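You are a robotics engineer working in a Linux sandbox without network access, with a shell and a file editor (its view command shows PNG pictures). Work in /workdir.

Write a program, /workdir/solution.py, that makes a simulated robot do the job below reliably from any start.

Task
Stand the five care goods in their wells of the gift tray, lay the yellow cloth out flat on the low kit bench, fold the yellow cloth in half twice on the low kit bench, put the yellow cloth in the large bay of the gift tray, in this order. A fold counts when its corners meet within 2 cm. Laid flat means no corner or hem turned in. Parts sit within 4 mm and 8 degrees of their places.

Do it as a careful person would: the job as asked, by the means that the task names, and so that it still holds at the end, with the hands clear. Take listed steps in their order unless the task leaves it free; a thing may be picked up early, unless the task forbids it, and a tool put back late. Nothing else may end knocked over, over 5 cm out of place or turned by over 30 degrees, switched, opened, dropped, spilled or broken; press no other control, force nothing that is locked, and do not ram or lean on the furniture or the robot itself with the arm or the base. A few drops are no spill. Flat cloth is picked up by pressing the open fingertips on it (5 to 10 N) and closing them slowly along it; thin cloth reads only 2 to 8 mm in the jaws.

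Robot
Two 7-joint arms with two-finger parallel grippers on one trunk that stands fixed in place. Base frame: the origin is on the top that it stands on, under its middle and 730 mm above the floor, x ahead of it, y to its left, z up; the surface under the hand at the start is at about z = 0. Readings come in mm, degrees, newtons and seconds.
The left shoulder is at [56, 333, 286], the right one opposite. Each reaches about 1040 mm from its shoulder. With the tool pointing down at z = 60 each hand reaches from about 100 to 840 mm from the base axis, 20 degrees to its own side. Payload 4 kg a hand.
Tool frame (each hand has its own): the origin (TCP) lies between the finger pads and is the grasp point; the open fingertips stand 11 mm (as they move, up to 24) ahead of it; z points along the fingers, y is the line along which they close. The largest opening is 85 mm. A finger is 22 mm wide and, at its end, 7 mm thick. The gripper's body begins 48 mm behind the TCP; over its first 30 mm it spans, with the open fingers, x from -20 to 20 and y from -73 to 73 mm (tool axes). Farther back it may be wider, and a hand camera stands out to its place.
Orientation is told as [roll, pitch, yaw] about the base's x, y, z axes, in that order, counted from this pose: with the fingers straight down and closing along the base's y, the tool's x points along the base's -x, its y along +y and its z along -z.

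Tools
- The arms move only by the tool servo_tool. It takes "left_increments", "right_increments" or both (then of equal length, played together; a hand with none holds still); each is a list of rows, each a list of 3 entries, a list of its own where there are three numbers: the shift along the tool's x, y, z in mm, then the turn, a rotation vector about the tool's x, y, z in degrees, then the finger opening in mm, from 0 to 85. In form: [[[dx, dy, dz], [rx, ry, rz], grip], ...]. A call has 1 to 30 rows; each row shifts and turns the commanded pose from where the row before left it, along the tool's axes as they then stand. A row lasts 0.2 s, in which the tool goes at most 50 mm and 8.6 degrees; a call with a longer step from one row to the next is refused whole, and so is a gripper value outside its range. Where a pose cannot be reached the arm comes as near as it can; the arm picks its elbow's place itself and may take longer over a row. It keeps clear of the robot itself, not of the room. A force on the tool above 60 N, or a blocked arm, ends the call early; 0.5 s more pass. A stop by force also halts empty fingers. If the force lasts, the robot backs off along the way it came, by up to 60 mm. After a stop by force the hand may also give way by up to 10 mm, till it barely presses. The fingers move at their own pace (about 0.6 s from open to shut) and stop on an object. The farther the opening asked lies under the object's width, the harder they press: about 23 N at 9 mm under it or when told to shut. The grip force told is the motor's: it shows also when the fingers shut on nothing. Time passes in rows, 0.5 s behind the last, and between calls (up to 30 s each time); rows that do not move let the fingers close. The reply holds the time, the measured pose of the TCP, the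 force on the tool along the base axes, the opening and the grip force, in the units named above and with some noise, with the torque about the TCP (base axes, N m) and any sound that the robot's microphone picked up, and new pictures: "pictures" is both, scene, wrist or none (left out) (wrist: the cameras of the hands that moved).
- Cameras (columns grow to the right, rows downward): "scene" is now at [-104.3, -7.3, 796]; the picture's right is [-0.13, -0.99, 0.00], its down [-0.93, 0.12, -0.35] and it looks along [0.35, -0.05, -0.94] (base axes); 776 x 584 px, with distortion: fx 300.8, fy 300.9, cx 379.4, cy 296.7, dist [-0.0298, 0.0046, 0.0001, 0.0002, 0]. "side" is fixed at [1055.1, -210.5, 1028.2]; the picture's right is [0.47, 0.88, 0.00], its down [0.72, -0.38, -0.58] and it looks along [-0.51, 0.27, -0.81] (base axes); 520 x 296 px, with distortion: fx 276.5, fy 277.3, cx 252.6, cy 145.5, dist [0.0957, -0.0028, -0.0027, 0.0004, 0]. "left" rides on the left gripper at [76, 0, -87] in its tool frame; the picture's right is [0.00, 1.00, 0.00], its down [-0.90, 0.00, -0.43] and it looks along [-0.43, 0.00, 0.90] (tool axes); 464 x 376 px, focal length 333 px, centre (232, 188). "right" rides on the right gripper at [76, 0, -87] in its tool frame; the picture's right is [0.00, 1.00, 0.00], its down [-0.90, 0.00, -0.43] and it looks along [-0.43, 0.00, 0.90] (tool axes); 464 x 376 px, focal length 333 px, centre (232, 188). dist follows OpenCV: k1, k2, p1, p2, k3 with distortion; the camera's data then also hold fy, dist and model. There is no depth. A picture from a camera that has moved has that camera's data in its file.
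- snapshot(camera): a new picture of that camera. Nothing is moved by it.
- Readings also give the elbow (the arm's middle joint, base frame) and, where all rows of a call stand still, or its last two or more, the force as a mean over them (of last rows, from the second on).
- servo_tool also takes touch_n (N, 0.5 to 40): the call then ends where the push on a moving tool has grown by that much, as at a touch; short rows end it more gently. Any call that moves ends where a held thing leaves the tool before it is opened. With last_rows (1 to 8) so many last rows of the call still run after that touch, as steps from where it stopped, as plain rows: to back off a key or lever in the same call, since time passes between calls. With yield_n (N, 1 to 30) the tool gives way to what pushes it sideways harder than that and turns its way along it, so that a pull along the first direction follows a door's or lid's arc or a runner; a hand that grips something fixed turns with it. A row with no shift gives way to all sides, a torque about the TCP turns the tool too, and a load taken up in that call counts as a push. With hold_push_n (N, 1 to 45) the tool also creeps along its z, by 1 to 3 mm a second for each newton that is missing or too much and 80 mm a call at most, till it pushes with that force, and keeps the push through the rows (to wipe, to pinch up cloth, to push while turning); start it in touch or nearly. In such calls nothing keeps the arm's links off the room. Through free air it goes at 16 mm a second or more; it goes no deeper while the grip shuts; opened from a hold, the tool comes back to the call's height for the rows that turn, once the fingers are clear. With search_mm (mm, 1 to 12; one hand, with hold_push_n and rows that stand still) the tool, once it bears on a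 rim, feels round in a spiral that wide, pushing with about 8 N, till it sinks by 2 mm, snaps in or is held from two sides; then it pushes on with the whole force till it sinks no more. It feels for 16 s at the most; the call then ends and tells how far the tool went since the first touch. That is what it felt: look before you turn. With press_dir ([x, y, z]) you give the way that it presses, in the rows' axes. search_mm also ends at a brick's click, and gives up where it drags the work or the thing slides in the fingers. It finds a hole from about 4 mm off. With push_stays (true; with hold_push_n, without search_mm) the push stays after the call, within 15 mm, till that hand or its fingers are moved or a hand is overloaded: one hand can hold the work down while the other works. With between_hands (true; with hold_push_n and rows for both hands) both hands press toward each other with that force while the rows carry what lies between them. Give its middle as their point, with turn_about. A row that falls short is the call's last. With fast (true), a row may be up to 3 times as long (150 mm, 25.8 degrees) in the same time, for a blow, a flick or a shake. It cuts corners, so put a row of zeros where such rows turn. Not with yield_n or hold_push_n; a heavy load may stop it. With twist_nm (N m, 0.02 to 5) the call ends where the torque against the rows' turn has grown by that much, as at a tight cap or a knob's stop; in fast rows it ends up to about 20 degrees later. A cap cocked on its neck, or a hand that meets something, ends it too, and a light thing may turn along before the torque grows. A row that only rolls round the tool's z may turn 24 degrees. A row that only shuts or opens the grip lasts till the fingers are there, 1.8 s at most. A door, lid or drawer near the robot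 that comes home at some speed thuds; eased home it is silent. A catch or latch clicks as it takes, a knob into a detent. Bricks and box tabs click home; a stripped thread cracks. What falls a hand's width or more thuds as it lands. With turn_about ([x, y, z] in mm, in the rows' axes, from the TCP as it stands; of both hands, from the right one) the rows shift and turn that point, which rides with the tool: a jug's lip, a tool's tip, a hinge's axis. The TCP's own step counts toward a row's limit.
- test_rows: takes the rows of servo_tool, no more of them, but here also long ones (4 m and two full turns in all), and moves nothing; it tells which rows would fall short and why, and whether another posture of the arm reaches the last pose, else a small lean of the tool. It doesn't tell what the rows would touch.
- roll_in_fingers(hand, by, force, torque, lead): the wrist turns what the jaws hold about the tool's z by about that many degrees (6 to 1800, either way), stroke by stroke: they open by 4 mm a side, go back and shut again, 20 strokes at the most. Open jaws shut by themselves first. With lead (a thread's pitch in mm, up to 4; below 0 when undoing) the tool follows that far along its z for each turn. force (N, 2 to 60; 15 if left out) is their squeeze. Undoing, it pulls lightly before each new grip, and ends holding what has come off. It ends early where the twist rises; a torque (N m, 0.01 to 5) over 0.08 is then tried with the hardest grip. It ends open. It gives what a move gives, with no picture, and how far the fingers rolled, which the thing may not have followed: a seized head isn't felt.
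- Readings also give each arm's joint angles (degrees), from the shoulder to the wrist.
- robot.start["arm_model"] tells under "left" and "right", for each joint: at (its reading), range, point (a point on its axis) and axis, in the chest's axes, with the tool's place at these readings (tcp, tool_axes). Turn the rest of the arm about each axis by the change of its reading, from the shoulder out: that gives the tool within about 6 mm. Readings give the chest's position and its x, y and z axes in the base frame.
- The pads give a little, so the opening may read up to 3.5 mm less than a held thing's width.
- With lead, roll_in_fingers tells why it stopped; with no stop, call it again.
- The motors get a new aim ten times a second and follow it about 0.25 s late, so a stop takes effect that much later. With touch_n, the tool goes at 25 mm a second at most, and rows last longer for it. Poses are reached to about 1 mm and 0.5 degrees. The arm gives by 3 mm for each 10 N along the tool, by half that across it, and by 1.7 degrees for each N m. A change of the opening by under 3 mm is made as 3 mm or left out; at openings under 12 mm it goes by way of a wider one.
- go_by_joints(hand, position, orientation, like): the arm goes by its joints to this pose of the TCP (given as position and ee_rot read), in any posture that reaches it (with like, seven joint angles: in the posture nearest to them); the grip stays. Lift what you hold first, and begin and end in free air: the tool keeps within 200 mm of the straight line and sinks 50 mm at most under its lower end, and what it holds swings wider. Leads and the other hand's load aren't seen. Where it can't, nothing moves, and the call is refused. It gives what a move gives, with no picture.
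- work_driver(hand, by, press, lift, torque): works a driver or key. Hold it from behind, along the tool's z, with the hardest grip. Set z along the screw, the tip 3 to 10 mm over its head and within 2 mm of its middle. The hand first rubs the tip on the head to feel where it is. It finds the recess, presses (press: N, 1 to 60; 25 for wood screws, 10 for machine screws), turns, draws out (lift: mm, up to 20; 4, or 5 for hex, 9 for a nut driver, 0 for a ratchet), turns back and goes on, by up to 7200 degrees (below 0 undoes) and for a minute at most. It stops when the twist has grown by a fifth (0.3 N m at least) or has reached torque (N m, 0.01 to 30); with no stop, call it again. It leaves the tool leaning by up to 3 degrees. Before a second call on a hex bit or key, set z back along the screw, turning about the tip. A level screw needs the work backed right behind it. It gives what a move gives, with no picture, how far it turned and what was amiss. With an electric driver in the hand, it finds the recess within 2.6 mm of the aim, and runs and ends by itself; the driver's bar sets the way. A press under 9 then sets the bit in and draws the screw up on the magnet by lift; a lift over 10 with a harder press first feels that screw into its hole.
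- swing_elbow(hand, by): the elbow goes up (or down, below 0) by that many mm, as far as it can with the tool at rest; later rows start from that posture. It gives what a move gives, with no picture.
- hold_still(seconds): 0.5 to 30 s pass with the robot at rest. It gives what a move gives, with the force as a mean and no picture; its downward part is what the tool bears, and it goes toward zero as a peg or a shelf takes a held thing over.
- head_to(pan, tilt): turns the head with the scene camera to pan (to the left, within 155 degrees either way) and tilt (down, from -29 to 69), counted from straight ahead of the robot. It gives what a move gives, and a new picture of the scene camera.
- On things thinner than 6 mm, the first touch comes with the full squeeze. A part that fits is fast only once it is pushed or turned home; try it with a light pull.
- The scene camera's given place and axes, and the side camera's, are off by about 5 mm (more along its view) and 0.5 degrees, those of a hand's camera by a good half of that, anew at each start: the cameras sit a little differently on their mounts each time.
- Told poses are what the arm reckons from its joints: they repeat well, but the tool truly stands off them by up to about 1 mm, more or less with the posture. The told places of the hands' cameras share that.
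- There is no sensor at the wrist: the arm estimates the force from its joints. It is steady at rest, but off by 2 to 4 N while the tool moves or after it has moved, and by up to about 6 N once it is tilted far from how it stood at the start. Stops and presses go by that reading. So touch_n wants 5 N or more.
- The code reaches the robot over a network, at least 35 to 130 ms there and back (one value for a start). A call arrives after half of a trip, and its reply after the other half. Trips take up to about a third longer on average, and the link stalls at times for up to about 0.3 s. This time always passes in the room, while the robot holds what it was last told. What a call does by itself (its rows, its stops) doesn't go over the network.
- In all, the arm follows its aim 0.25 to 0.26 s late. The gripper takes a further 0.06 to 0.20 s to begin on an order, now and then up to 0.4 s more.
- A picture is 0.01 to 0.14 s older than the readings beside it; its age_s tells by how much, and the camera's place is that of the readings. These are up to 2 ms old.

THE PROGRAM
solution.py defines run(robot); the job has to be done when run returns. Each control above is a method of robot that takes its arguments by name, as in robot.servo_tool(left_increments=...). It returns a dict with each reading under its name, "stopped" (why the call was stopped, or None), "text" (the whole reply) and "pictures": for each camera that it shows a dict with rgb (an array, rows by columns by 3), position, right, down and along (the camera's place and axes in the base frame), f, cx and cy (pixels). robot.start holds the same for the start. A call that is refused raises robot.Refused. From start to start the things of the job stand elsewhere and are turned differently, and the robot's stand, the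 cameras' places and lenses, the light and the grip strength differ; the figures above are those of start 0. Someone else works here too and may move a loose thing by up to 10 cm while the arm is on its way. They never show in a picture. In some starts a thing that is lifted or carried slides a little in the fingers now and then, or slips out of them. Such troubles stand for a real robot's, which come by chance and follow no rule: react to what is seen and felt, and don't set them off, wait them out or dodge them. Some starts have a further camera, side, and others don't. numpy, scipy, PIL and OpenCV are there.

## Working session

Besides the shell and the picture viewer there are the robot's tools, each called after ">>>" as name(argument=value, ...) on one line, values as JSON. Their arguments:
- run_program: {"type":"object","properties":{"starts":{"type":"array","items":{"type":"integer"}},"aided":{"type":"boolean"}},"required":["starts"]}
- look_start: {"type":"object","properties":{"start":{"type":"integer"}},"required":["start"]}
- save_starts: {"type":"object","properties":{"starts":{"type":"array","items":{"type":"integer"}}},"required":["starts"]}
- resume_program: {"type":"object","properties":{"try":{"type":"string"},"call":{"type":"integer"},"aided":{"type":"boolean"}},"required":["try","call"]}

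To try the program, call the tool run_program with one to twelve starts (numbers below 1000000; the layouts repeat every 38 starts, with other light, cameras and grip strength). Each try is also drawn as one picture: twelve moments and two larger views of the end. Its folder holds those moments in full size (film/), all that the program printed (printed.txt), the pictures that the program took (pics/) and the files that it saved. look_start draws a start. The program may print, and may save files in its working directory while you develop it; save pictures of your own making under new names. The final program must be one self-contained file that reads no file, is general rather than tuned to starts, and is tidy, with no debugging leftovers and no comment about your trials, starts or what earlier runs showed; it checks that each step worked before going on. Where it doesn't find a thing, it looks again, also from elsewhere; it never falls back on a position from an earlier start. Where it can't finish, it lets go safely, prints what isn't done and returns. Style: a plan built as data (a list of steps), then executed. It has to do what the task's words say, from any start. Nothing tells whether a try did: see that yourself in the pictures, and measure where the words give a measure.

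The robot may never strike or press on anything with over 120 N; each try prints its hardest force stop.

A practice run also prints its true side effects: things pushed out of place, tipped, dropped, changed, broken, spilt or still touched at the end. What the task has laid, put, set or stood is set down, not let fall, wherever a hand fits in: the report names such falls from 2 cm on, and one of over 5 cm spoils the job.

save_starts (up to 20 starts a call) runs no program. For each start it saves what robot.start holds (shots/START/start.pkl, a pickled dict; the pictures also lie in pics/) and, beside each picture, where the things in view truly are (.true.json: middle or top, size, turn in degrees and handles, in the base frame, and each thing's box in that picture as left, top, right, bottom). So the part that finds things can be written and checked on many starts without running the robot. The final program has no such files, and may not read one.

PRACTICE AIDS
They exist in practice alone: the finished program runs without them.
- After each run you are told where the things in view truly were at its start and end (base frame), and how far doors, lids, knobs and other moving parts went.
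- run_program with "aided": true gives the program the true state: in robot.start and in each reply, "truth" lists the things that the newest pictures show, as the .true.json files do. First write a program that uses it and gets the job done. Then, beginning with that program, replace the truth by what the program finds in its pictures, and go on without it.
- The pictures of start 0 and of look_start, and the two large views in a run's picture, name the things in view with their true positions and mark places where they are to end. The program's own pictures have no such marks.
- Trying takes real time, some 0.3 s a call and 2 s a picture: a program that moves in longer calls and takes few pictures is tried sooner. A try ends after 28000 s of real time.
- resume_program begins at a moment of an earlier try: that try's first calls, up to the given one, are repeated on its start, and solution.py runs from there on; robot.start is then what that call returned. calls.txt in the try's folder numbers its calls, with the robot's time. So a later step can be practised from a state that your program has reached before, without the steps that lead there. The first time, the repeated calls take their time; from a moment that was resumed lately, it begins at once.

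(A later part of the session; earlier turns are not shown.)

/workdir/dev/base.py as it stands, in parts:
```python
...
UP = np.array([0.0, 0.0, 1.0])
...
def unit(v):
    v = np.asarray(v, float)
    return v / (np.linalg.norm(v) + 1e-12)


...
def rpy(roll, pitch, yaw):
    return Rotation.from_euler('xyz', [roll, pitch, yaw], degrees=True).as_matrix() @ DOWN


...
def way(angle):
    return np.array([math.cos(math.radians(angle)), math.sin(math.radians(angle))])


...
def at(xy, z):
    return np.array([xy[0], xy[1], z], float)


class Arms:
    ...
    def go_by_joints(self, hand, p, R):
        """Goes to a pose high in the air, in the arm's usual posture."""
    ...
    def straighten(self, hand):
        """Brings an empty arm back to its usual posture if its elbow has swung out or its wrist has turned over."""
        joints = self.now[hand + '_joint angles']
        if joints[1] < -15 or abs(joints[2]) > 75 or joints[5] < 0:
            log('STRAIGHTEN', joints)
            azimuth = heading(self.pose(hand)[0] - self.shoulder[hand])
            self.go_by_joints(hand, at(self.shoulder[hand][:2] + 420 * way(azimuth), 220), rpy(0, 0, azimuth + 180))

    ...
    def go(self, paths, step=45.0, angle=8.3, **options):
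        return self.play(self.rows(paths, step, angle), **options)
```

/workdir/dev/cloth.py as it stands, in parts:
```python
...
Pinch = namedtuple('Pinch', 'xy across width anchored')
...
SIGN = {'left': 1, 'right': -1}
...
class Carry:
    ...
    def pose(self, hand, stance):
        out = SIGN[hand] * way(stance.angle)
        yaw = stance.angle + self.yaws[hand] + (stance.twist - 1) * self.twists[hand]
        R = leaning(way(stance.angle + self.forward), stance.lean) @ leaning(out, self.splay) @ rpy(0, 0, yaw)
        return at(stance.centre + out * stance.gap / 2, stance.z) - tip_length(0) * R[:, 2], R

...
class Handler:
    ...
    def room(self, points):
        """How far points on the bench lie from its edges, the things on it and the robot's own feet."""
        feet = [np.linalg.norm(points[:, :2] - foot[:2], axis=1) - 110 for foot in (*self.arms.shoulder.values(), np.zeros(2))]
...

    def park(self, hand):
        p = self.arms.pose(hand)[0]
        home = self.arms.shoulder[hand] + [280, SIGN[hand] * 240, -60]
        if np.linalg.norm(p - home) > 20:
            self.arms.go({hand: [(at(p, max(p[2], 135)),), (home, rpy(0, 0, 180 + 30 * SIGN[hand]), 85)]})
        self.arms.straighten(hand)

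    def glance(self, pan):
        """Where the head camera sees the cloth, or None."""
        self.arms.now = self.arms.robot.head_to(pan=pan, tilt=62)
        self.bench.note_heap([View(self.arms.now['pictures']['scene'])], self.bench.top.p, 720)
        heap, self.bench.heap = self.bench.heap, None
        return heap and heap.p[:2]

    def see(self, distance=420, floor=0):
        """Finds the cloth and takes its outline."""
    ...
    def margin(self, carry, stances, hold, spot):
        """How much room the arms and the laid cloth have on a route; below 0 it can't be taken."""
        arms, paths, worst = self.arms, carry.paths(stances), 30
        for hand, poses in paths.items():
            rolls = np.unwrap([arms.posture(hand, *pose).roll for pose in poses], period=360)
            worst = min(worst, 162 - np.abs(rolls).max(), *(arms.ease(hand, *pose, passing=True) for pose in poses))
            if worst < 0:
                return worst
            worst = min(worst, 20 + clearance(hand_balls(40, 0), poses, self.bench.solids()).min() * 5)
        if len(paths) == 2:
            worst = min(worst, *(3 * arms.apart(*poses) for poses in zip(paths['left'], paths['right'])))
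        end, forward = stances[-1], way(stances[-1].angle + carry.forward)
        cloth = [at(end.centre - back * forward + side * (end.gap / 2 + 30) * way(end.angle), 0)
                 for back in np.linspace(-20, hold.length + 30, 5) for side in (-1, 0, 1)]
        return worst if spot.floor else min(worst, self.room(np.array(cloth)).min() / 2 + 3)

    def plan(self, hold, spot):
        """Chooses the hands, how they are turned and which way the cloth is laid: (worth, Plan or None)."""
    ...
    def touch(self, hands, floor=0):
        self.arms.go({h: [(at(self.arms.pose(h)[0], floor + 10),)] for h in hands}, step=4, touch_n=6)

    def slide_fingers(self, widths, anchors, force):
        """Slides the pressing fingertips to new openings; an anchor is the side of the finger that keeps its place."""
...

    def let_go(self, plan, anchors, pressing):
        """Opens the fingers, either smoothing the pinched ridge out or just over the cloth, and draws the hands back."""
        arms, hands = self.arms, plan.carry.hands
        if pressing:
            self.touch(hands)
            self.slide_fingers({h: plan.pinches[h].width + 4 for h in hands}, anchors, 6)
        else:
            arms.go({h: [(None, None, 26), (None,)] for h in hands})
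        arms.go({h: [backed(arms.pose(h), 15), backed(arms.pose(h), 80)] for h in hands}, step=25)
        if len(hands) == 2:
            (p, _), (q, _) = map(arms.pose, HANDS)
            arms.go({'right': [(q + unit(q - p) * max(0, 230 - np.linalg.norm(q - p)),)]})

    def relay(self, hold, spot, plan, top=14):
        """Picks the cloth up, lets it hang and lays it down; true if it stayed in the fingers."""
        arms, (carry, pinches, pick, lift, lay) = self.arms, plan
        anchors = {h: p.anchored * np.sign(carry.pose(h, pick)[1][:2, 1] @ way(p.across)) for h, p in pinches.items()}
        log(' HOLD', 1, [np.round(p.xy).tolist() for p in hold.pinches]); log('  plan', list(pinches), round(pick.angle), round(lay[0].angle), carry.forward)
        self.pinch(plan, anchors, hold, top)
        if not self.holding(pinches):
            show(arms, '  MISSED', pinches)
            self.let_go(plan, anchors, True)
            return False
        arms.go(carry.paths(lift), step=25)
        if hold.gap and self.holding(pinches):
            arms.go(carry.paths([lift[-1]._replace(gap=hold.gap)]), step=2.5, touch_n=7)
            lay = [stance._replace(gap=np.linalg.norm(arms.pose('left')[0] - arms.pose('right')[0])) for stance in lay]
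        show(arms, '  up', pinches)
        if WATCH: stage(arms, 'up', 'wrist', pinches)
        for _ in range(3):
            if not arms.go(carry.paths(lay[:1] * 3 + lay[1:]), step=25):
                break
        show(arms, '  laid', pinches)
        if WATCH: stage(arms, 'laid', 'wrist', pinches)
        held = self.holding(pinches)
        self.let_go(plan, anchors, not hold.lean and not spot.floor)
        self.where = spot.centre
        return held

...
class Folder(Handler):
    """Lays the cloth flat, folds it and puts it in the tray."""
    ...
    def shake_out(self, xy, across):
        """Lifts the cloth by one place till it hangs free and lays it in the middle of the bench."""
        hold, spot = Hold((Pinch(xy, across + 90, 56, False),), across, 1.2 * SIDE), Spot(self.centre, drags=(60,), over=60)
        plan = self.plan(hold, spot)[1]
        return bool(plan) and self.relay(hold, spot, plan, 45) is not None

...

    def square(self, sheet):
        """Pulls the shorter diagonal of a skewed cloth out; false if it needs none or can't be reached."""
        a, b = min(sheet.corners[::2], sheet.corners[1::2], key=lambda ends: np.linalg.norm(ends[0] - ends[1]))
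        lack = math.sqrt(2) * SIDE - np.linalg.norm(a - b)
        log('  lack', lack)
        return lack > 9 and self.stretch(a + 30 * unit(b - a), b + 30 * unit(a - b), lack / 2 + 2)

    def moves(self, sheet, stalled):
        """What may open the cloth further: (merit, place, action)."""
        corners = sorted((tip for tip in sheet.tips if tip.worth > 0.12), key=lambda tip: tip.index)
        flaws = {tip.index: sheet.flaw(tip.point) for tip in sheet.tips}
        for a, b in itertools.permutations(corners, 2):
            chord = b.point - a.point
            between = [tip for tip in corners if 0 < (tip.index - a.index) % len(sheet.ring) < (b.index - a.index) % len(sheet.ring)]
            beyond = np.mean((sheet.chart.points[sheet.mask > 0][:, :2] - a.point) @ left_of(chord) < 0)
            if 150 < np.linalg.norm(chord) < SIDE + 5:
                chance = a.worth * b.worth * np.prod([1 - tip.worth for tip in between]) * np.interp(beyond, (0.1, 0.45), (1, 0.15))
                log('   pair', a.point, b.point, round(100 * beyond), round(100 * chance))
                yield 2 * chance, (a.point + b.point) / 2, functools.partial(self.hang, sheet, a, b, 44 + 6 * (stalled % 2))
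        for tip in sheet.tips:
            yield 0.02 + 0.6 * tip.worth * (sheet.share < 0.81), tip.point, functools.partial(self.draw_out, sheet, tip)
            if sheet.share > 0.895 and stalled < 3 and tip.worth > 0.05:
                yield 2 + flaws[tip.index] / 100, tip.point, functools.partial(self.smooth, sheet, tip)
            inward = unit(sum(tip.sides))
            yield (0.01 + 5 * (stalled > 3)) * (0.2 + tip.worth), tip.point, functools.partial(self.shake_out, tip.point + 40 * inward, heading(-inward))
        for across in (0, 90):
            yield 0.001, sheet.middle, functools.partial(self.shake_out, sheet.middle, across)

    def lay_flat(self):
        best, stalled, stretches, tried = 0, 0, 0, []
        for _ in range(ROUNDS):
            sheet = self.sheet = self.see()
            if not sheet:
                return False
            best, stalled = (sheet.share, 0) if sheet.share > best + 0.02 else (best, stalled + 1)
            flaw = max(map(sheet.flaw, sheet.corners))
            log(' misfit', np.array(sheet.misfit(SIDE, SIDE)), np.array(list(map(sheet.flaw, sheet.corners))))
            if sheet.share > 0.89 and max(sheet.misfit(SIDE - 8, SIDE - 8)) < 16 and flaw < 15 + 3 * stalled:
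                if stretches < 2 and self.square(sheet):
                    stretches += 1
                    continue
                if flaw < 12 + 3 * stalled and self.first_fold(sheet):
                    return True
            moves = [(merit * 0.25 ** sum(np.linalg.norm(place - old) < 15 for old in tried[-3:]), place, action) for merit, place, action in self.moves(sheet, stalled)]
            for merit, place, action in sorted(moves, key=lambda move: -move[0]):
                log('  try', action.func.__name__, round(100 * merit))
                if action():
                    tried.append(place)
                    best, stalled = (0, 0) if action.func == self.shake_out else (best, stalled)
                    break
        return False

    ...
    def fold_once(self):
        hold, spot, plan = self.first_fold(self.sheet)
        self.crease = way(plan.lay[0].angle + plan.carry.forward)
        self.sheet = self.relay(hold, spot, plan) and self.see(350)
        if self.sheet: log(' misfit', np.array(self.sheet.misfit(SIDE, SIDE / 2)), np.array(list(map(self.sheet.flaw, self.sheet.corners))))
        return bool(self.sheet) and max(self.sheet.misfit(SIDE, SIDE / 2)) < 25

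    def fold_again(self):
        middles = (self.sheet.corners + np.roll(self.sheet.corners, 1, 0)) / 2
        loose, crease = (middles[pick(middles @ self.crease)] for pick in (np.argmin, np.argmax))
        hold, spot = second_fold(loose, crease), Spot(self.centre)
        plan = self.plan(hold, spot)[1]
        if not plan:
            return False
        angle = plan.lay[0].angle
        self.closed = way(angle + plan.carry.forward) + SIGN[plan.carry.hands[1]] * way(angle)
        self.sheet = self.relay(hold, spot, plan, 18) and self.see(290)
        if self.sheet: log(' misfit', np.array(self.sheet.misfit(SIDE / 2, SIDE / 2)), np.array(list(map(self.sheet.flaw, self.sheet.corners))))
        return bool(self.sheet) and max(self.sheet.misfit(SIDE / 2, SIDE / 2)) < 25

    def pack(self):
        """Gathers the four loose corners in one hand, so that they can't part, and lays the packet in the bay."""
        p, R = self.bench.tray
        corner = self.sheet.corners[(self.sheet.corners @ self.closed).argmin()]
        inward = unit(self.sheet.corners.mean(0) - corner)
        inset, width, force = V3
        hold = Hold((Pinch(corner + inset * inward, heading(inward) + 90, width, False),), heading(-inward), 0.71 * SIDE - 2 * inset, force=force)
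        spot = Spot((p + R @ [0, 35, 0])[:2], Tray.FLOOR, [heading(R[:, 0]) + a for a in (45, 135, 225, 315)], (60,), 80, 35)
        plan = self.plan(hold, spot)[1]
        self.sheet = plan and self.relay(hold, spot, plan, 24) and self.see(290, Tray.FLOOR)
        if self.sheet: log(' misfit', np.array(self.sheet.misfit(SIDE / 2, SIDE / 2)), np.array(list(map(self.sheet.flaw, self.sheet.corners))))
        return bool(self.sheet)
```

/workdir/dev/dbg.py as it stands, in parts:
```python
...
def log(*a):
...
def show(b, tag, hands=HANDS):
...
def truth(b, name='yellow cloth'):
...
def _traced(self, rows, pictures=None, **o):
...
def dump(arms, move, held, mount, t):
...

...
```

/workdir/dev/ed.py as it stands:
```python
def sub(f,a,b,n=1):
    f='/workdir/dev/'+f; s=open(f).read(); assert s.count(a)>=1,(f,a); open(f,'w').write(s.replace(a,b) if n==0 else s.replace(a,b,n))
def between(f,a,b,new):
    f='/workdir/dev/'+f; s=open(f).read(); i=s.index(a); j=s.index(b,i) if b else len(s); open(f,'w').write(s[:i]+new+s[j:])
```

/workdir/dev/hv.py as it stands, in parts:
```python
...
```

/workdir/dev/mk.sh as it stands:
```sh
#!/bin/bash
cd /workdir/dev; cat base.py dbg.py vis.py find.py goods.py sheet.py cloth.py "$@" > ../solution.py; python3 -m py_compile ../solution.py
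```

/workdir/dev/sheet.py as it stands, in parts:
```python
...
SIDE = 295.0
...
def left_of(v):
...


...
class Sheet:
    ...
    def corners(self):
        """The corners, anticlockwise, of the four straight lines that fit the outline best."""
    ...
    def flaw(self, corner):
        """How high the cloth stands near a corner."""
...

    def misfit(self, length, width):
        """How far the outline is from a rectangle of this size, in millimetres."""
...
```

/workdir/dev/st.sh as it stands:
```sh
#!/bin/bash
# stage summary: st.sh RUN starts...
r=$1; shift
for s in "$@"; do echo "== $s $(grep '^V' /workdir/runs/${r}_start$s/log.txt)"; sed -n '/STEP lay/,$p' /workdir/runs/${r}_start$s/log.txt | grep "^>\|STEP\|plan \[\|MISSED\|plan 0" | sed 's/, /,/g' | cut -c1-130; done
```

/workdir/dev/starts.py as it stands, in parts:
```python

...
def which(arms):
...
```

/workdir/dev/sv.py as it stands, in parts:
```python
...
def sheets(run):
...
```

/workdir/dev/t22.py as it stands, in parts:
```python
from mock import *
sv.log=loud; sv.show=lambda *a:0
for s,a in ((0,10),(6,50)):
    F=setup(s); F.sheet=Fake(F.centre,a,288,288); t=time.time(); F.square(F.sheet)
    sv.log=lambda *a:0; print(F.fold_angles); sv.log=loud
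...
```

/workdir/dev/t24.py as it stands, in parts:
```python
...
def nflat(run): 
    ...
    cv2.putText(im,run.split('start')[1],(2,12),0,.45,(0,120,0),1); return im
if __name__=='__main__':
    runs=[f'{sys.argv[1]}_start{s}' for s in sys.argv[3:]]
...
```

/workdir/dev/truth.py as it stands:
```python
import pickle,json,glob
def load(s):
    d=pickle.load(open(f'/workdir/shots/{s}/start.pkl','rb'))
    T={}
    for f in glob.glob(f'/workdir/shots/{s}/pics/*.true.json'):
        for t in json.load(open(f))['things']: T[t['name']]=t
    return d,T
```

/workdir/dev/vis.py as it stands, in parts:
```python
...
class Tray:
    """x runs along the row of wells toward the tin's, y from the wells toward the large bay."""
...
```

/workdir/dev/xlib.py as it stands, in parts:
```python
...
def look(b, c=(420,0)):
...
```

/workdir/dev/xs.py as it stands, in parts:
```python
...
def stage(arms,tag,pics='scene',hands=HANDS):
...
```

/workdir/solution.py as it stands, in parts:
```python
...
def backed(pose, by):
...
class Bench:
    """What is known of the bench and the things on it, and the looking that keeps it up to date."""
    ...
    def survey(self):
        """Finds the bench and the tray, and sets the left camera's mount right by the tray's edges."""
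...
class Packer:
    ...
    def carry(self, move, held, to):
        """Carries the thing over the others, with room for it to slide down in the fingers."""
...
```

View /workdir/dev/a.png

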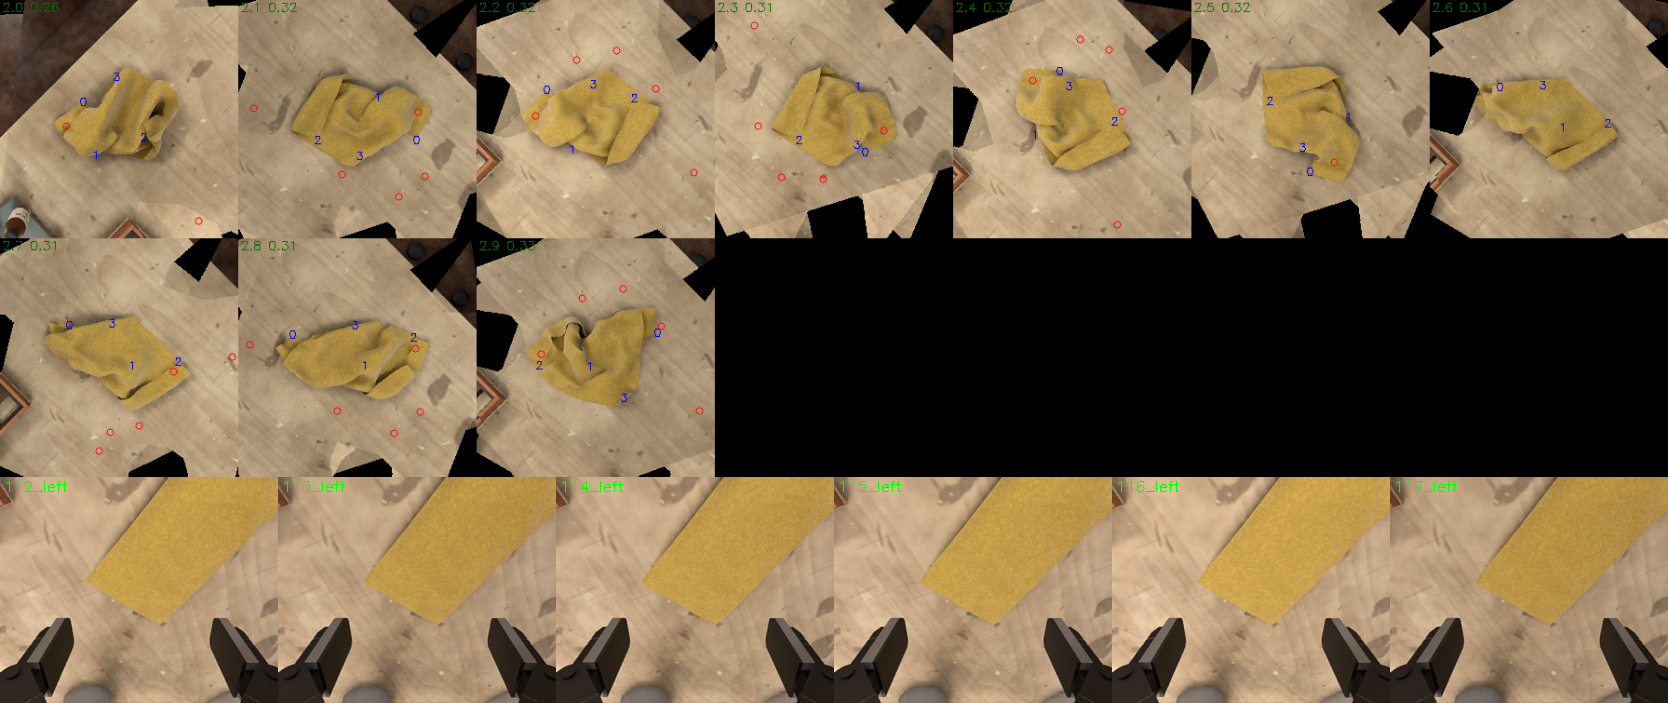

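```bash
cd /workdir/dev
python3 - <<'E'
from truth import load
import numpy as np
o=[]
for s in range(38):
    d,T=load(s); t=T['yellow cloth']; o.append((t['lies_open'],s,int(max(c[2] for c in t['own_corners']))))
print(sorted(o))
E
grep -c . ../runs/022_start3/calls.txt; grep -n "reached\|def move\|def fly" goods.py; sed -n '/    def fly/,/^$/p;/    def travel/,/^$/p' goods.py; for s in 0 3 5 6 14 17 22 30 9 20 1; do echo -n "$s: "; sed -n '1,/STEP lay/p' ../runs/022_start$s/log.txt | awk '/^SHEET/{printf "%s ",$2} /  try/{printf "%s ",substr($2,1,4)} /lack/{printf "L%d ",$2} /plan stretch/{printf "st(%d) ",$3} END{print ""}'; done
```

```text
[(0.21, 20, 35), (0.22, 6, 31), (0.23, 25, 26), (0.26, 1, 18), (0.26, 10, 3), (0.26, 36, 42), (0.28, 4, 14), (0.28, 11, 3), (0.28, 12, 4), (0.28, 16, 4), (0.28, 37, 37), (0.29, 0, 5), (0.29, 2, 61), (0.29, 3, 13), (0.29, 8, 40), (0.3, 7, 2), (0.3, 23, 4), (0.31, 13, 4), (0.31, 24, 3), (0.31, 26, 4), (0.31, 30, 3), (0.31, 32, 17), (0.32, 9, 13), (0.32, 15, 1), (0.32, 18, 5), (0.32, 21, 16), (0.32, 22, 2), (0.32, 27, 39), (0.32, 28, 4), (0.32, 29, 28), (0.32, 33, 12), (0.32, 34, 5), (0.32, 35, 37), (0.33, 19, 10), (0.33, 31, 7), (0.35, 14, 3), (0.37, 5, 2), (0.37, 17, 2)]
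87
315:        if self.holding(move) and not arms.reached('left', to):
0: 25 draw 95 L13 st(4) 98 L9 st(4) 97 
3: 26 draw 71 hang 85 hang 96 L10 st(4) 97 L6 
5: 33 draw 86 hang 95 L18 st(4) 98 L5 
6: 18 draw 23 draw 24 draw 28 hang draw 27 hang draw 49 hang 93 L16 st(4) 96 L11 st(4) 97 
14: 31 draw 76 hang 94 L13 st(4) 96 L10 st(4) 96 
17: 34 draw 66 hang 93 L29 st(4) 98 L6 
22: 29 hang draw 40 hang 93 L27 st(4) 98 L6 
30: 27 draw 76 hang 95 L13 st(4) 98 L4 
9: 29 draw 76 hang 94 L12 st(4) 97 L10 st(4) 96 
20: 17 draw 52 hang 95 L11 st(4) 97 L9 st(4) 97 
1: 23 draw 26 hang 32 hang 33 hang 82 hang 93 L13 st(4) 96 L12 st(4) 96 
```

```bash
cd /workdir/dev; ./st.sh 022 17 14 | grep "^>\|==" ; cat > t27.py <<'E'
from t24 import *
def job(a):
    run,k=a
    try: i=nflat(run)-1+k; d=sheets(run)[i]
    except Exception: return None
    sh=mk(d); C=np.array(d['truth']['own_corners']); D=np.sort(np.linalg.norm(C[:,None]-C,axis=-1),axis=1)
    size=sorted(cv2.minAreaRect(sh.ring.astype('f4'))[1])
    return round(D[:,1 if k==1 else 3].max()),run[1:].replace('_start','.'),np.round(size).astype(int).tolist(),round(100*sh.share/(.5,.25)[k>1]),np.round(sh.misfit(SIDE/(1+(k>1)),SIDE/2)).astype(int).tolist(),round(sh.flaw(C[:,:2].mean(0) if k>1 else C[0,:2]),1)
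if __name__=='__main__':
  for k in map(int,sys.argv[1]):
    R=Pool(2).map(job,[(os.path.basename(r),k) for n in sys.argv[2:] for r in glob.glob(f'/workdir/runs/{n}_start*')])
    print('; '.join(' '.join(map(str,r)).replace(', ',',') for r in sorted(filter(None,R))))
E
sed -i '1s/^/import os\n/' t27.py; export OMP_NUM_THREADS=1 OPENBLAS_NUM_THREADS=1; python3 t27.py 12 019 022
```

```text
== 17 V (30, 50, 9, 8) (18, 64, 8)
> shut [[487,-155,1],[271,-16,1],[266,-16,2],[485,-154,6]] 0.4 [4.1,2.7]
> z40 [[482,-141,1],[275,-20,1],[270,-21,1],[480,-140,5]] 0.4 [3.7,2.4]
> up [[405,-82,34],[397,-67,35],[383,-90,50],[412,-79,35]] 0.1 [3.7,2.4]
> laid [[338,-84,1],[332,-75,3],[342,-91,1],[342,-86,1]] 0.2 [3.7,2.4]
> shut [[345,-78,11],[344,-79,10],[340,-83,7],[342,-80,0]] 0.2 [2.4]
> z40 [[345,-77,46],[344,-78,46],[340,-81,43],[337,-87,1]] 0.2 [2.4]
> up [[154,392,300],[152,393,299],[154,393,294],[208,419,62]] 0.1 [2.4]
> laid [[385,394,27],[383,395,25],[388,395,22],[288,416,7]] 0.2 [2.4]
== 14 V (14, 50, 9, 4) (28, 40, 9)
> shut [[318,-150,1],[378,89,1],[366,91,1],[315,-142,4]] 0.4 [4.0,2.1]
> z40 [[304,-137,1],[376,91,1],[361,93,1],[301,-124,3]] 0.4 [3.6,2.1]
> up [[332,-49,32],[331,-41,34],[324,-25,36],[320,-46,49]] 0.1 [3.6,2.1]
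> laid [[330,25,1],[325,22,1],[318,20,1],[312,4,1]] 0.2 [3.6,2.1]
> shut [[327,20,1],[320,22,1],[316,19,18],[314,5,1]] 0.2 [2.1]
> z40 [[327,25,1],[318,24,1],[314,22,51],[312,5,1]] 0.2 [2.1]
> up [[336,168,1],[289,264,47],[298,288,267],[244,264,56]] 0.1 [2.1]
> laid [[325,169,1],[253,291,1],[298,496,28],[187,246,1]] 0.4 [2.1]
4 22.20 [149,303] 100 [2,2,4] 4.7; 4 22.30 [149,298] 99 [3,4,3] 2.3; 5 22.17 [147,298] 99 [2,2,1] 4.3; 5 22.22 [148,298] 99 [2,5,3] 3.5; 6 22.1 [148,300] 99 [3,5,3] 5.3; 7 22.6 [148,298] 99 [2,3,2] 2.1; 9 22.9 [149,299] 99 [3,2,2] 4.8; 10 22.5 [148,300] 100 [3,4,3] 4.3; 11 19.20 [150,302] 100 [4,3,3] 5.9; 11 22.0 [149,300] 100 [1,3,2] 3.4; 11 22.14 [149,300] 100 [3,2,2] 5.7; 13 22.3 [148,261] 74 [84,25,23] 3.4; 14 19.9 [149,302] 98 [3,4,4] 6.6; 15 19.14 [148,299] 97 [7,3,3] 2.0; 15 19.3 [149,299] 97 [6,5,4] 3.3; 16 19.0 [149,301] 97 [7,6,6] 2.0; 17 19.17 [148,304] 100 [3,4,4] 4.7; 19 19.6 [147,308] 99 [10,13,10] 5.8; 20 19.22 [148,305] 100 [6,4,2] 2.8; 20 19.30 [148,306] 99 [11,6,4] 2.2; 22 19.5 [148,304] 98 [8,7,6] 4.8
12 22.6 [149,152] 100 [5,6,6] 4.2; 13 22.30 [150,152] 101 [4,10,8] 4.1; 15 22.9 [150,152] 100 [3,6,4] 8.0; 18 22.0 [149,150] 100 [4,3,2] 3.7; 18 22.17 [149,153] 94 [21,12,11] 4.3; 21 19.20 [150,151] 101 [2,4,2] 5.2; 24 19.9 [155,162] 106 [11,14,10] 7.9; 28 22.14 [149,150] 97 [5,8,5] 5.0; 29 19.30 [153,153] 101 [5,6,5] 4.6; 32 19.5 [153,158] 103 [8,15,11] 8.0; 33 19.14 [151,156] 102 [6,14,8] 3.6; 33 19.17 [150,153] 98 [7,12,7] 6.4; 44 22.20 [150,177] 107 [31,14,16] 3.9; 61 19.3 [154,174] 107 [17,13,12] 15.6; 74 19.0 [147,156] 99 [4,6,5] 5.2; 76 22.1 [166,182] 110 [58,47,24] 17.5; 97 19.6 [176,180] 115 [58,52,28] 14.7; 97 22.22 [178,181] 114 [76,65,26] 8.3; 133 22.5 [178,188] 115 [91,79,30] 18.9; 201 19.22 [192,209] 129 [132,118,37] 14.2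; 298 22.3 [148,261] 149 [121,26,24] 35.6
```

```bash
cd /workdir/dev; python3 - <<'E'
from ed import *
between('cloth.py',"    def park(","    def glance(",'''    def park(self, hand):
        arms = self.arms
        p, home = arms.pose(hand)[0], (arms.shoulder[hand] + [280, SIGN[hand] * 240, -60], rpy(0, 0, 180 + 30 * SIGN[hand]))
        if np.linalg.norm(p - home[0]) > 20:
            arms.go({hand: [(at(p, max(p[2], 135)),), (*home, 85)]})
        if np.linalg.norm(arms.pose(hand)[0] - home[0]) > 40:
            log('PARK by joints')
            arms.go_by_joints(hand, *home)
        arms.straighten(hand)

''')
sub('cloth.py',"        arms.go({h: [backed(arms.pose(h), 15), backed(arms.pose(h), 80)] for h in hands}, step=25)\n",
"        end = plan.lay[-1] if lifted else plan.pick\n        arms.go({h: [backed(arms.pose(h), 20), (at(arms.pose(h)[0], 100), plan.carry.pose(h, end._replace(lean=end.lean / 3))[1])] for h in hands}, step=25)\n")
sub('cloth.py',"def let_go(self, plan, anchors, pressing):","def let_go(self, plan, anchors, pressing, lifted=True):")
sub('cloth.py',"self.let_go(plan, anchors, True)","self.let_go(plan, anchors, True, False)")
sub('cloth.py',"        return worst if spot.floor else min(worst, self.room(np.array(cloth)).min() / 2 + 3)",
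"""        if spot.floor:
            return min(worst, *(np.linalg.norm(stance.centre - arms.shoulder['left'][:2]) / 5 - 35 for stance in stances))
        return min(worst, self.room(np.array(cloth)).min() / 2 + 3)""")
sub('cloth.py',"        show(arms, '  up', pinches)\n","        if spot.over and not spot.floor:\n            self.shake(carry.hands[0])\n        show(arms, '  up', pinches)\n")
sub('cloth.py',"    def relay(self",'''    def shake(self, hand):
        """Flicks the hanging cloth so that its folds drop open."""
        p = self.arms.pose(hand)[0]
        side = at(left_of(unit((p - self.arms.shoulder[hand])[:2])), 0)
        stage(self.arms, 'hung', 'wrist', [hand])
        self.arms.go({hand: [(p - 145 * UP,), (p,)] * 5 + [(None,)] * 3}, step=148, fast=True)
        stage(self.arms, 'flicked', 'wrist', [hand])
        self.arms.go({hand: [(p + k * 70 * side - 20 * UP,) for k in (1, -1) * 4] + [(p,)] + [(None,)] * 8}, step=148, fast=True)
        stage(self.arms, 'swung', 'wrist', [hand])

    def relay(self''')
sub('cloth.py',"(Pinch(xy, across + 90, 56, False),), across, 1.2 * SIDE)","(Pinch(xy, across + 90, 44, False),), across, 1.2 * SIDE)")
sub('cloth.py',"0.02 + 0.6 * tip.worth * (sheet.share < 0.81), tip.point","0.02 + 0.6 * tip.worth * (sheet.share < 0.81) * 0.2 ** stalled, tip.point")
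sub('cloth.py',"(0.01 + 5 * (stalled > 3)) * (0.2 + tip.worth), tip.point, functools.partial(self.shake_out, tip.point + 40 * inward",
 "(0.01 + 5 * (stalled > 3) + 0.4 * (stalled > 0 and sheet.share < 0.6)) * (0.2 + tip.worth), tip.point, functools.partial(self.shake_out, tip.point + 32 * inward")
sub('cloth.py',"if stretches < 2 and self.square(sheet):","if self.square(sheet, 9 + 5 * stretches):")
sub('cloth.py',"def square(self, sheet):","def square(self, sheet, allowed):")
sub('cloth.py',"return lack > 9 and","return lack > allowed and")
sub('cloth.py',"0.71 * SIDE - 2 * inset, force=force)","0.71 * SIDE - 2 * inset, lean=15, force=force)")
sub('cloth.py',"(60,), 80, 35)","(60,), 80, 40)")
between('cloth.py',"        self.sheet = plan and self.relay(hold, spot, plan, 24)",None,'''        if not plan or not self.relay(hold, spot, plan, 24):
            return False
        stage(self.arms, 'free', 'wrist', ['left'])
        end = plan.lay[-1]._replace(lean=8, z=60)
        for what in FLAT:
            p, R = plan.carry.pose('left', end._replace(centre=end.centre + way(end.angle) * {'pat': 3, 'spread': -22}[what]))
            self.arms.go({'left': [(p, R, {'pat': 0, 'spread': 18}[what]), (None,), (None,)]})
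            self.touch(['left'], Tray.FLOOR)
            if what == 'spread':
                self.slide_fingers({'left': 58}, {'left': 0}, 6)
            self.arms.go({'left': [(p,)]}, step=25)
            stage(self.arms, what, 'wrist', ['left'])
        self.sheet = self.see(290, Tray.FLOOR)
        return bool(self.sheet)

    def close_up(self, xy, floor):
        import pickle
        views = self.bench.look(at(xy, floor), 175, 25, (-115, 0, 115))
        with open('close.pkl', 'ab') as f:
            pickle.dump(dict(views=[v.raw for v in views], mount=self.bench.mount.copy(), where=xy, floor=floor, truth=truth(self.arms)), f)
''')
sub('cloth.py',"        inward = unit(self.sheet.corners.mean(0) - corner)\n","        inward = unit(self.sheet.corners.mean(0) - corner)\n        self.close_up(corner + 20 * inward, 0)\n")
sub('cloth.py',"max(self.sheet.misfit(SIDE / 2, SIDE / 2)) < 25","max(self.sheet.misfit(SIDE / 2, SIDE / 2)) < 14")
sub('cloth.py',"max(self.sheet.misfit(SIDE, SIDE / 2)) < 25","max(self.sheet.misfit(SIDE, SIDE / 2)) < 9")
E
cat > x7.py <<'E'
ROUNDS=10; WATCH=False
V2=(6,50,14,3); V3=(18,64,8); FLAT=('pat','spread')
def run(robot):
    global V2,V3,WATCH,FLAT
    arms=Arms(robot); k=[2,25,10,36,4,11,12,37,8,7,27,35].index(which(arms))
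    V2=[(6,50,14,3),(6,62,14,3),(12,62,9,4),(10,74,12,4)][k%4]; V3=[(22,72,8),(18,64,8),(15,58,12)][k%3]; FLAT=(('pat','spread'),('spread','pat'))[k//2%2]; log('V',V2,V3,FLAT)
    bench=Bench(arms); bench.survey(); f=Folder(arms,bench); out=[]
    steps=(f.lay_flat,f.fold_once,f.fold_again,f.pack); i=0
    while i<4 and arms.now['clock']<520:
        step=steps[i]; WATCH=i>1
        ok=step(); log('STEP',step.__name__,ok,arms.now['clock'],_traced.n)
        C=np.array(truth(arms)['own_corners']); D=np.sort(np.linalg.norm(C[:,None]-C,axis=-1),axis=1)
        out.append(round(D[:,1 if step==f.fold_once else 3].max()) if i else ok)
        i=i+1 if ok else 0
    print(i,out)
E
./mk.sh xs.py starts.py x7.py; sed -i 's/F.square(F.sheet)/F.square(F.sheet,9)/; s/^sv.log=loud;/sv.stage=lambda *a:0; sv.Folder.close_up=lambda *a:0; sv.log=loud;/' t22.py; echo "F.shake_out(F.centre,30)" >> t22.py; export OMP_NUM_THREADS=1 OPENBLAS_NUM_THREADS=1; python3 t22.py 2>&1 | grep -v "HOLD\|misfit\|plan \[\|right"
```

```text
  lack 9.9
  plan stretch 4.9
[75, 90]
True 10.641089677810669
True 10.935599327087402
True 11.387148380279541
True 11.724151372909546
  plan 111.1 [['left'], 135, 90, 0.0, 60]
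  plan 282.4 [['left'], -135, 90, 0.0, 60]
  plan 350.9 [['left'], -45, 90, 0.0, 60]
  plan 489.8 [['left'], 45, 90, 0.0, 60]
  lack 9.9
  plan stretch 4.9
[0, 15, 165, 180]
True 11.178237199783325
True 12.006712198257446
True 12.778085231781006
True 13.592883586883545
  plan 152.6 [['left'], -135, 90, 0.0, 60]
  plan 193.6 [['left'], -45, 90, 0.0, 60]
  plan 264.7 [['left'], 45, 90, 0.0, 60]
Traceback (most recent call last):
  File "/workdir/dev/t22.py", line 9, in <module>
    for k in range(4): F.sheet=S; F.closed=way(heading(c0)+90*k); F.pack()
                                                                  ~~~~~~^^
  File "<string>", line 1742, in pack
  File "<string>", line 1335, in pose
KeyError: 'left'
```

```bash
cd /workdir/dev; python3 - <<'E'
from ed import *
s=open('cloth.py').read(); i=s.index("        stage(self.arms, 'free'"); j=s.index("    def close_up")
s=s[:i]+"        hand, = plan.carry.hands\n"+s[i:j].replace("'left'","hand")+s[j:]; open('cloth.py','w').write(s)
E
./mk.sh xs.py starts.py x7.py; export OMP_NUM_THREADS=1 OPENBLAS_NUM_THREADS=1; python3 t22.py 2>&1 | tail -4
```

```text
  File "/workdir/dev/mock.py", line 15, in servo_tool
    assert np.linalg.norm(d)<=50 and np.linalg.norm(r)<=8.6 and 0<=g<=85,(d,r,g)
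           ^^^^^^^^^^^^^^^^^^^^^^^^^^^^^^^^^^^^^^^^^^^^^^^^^^^^^^^^^^^^^
AssertionError: ([0.0, 2.9041213878144845e-11, 145.0], [0.0, 0.0, 0.0], 0.0)
```

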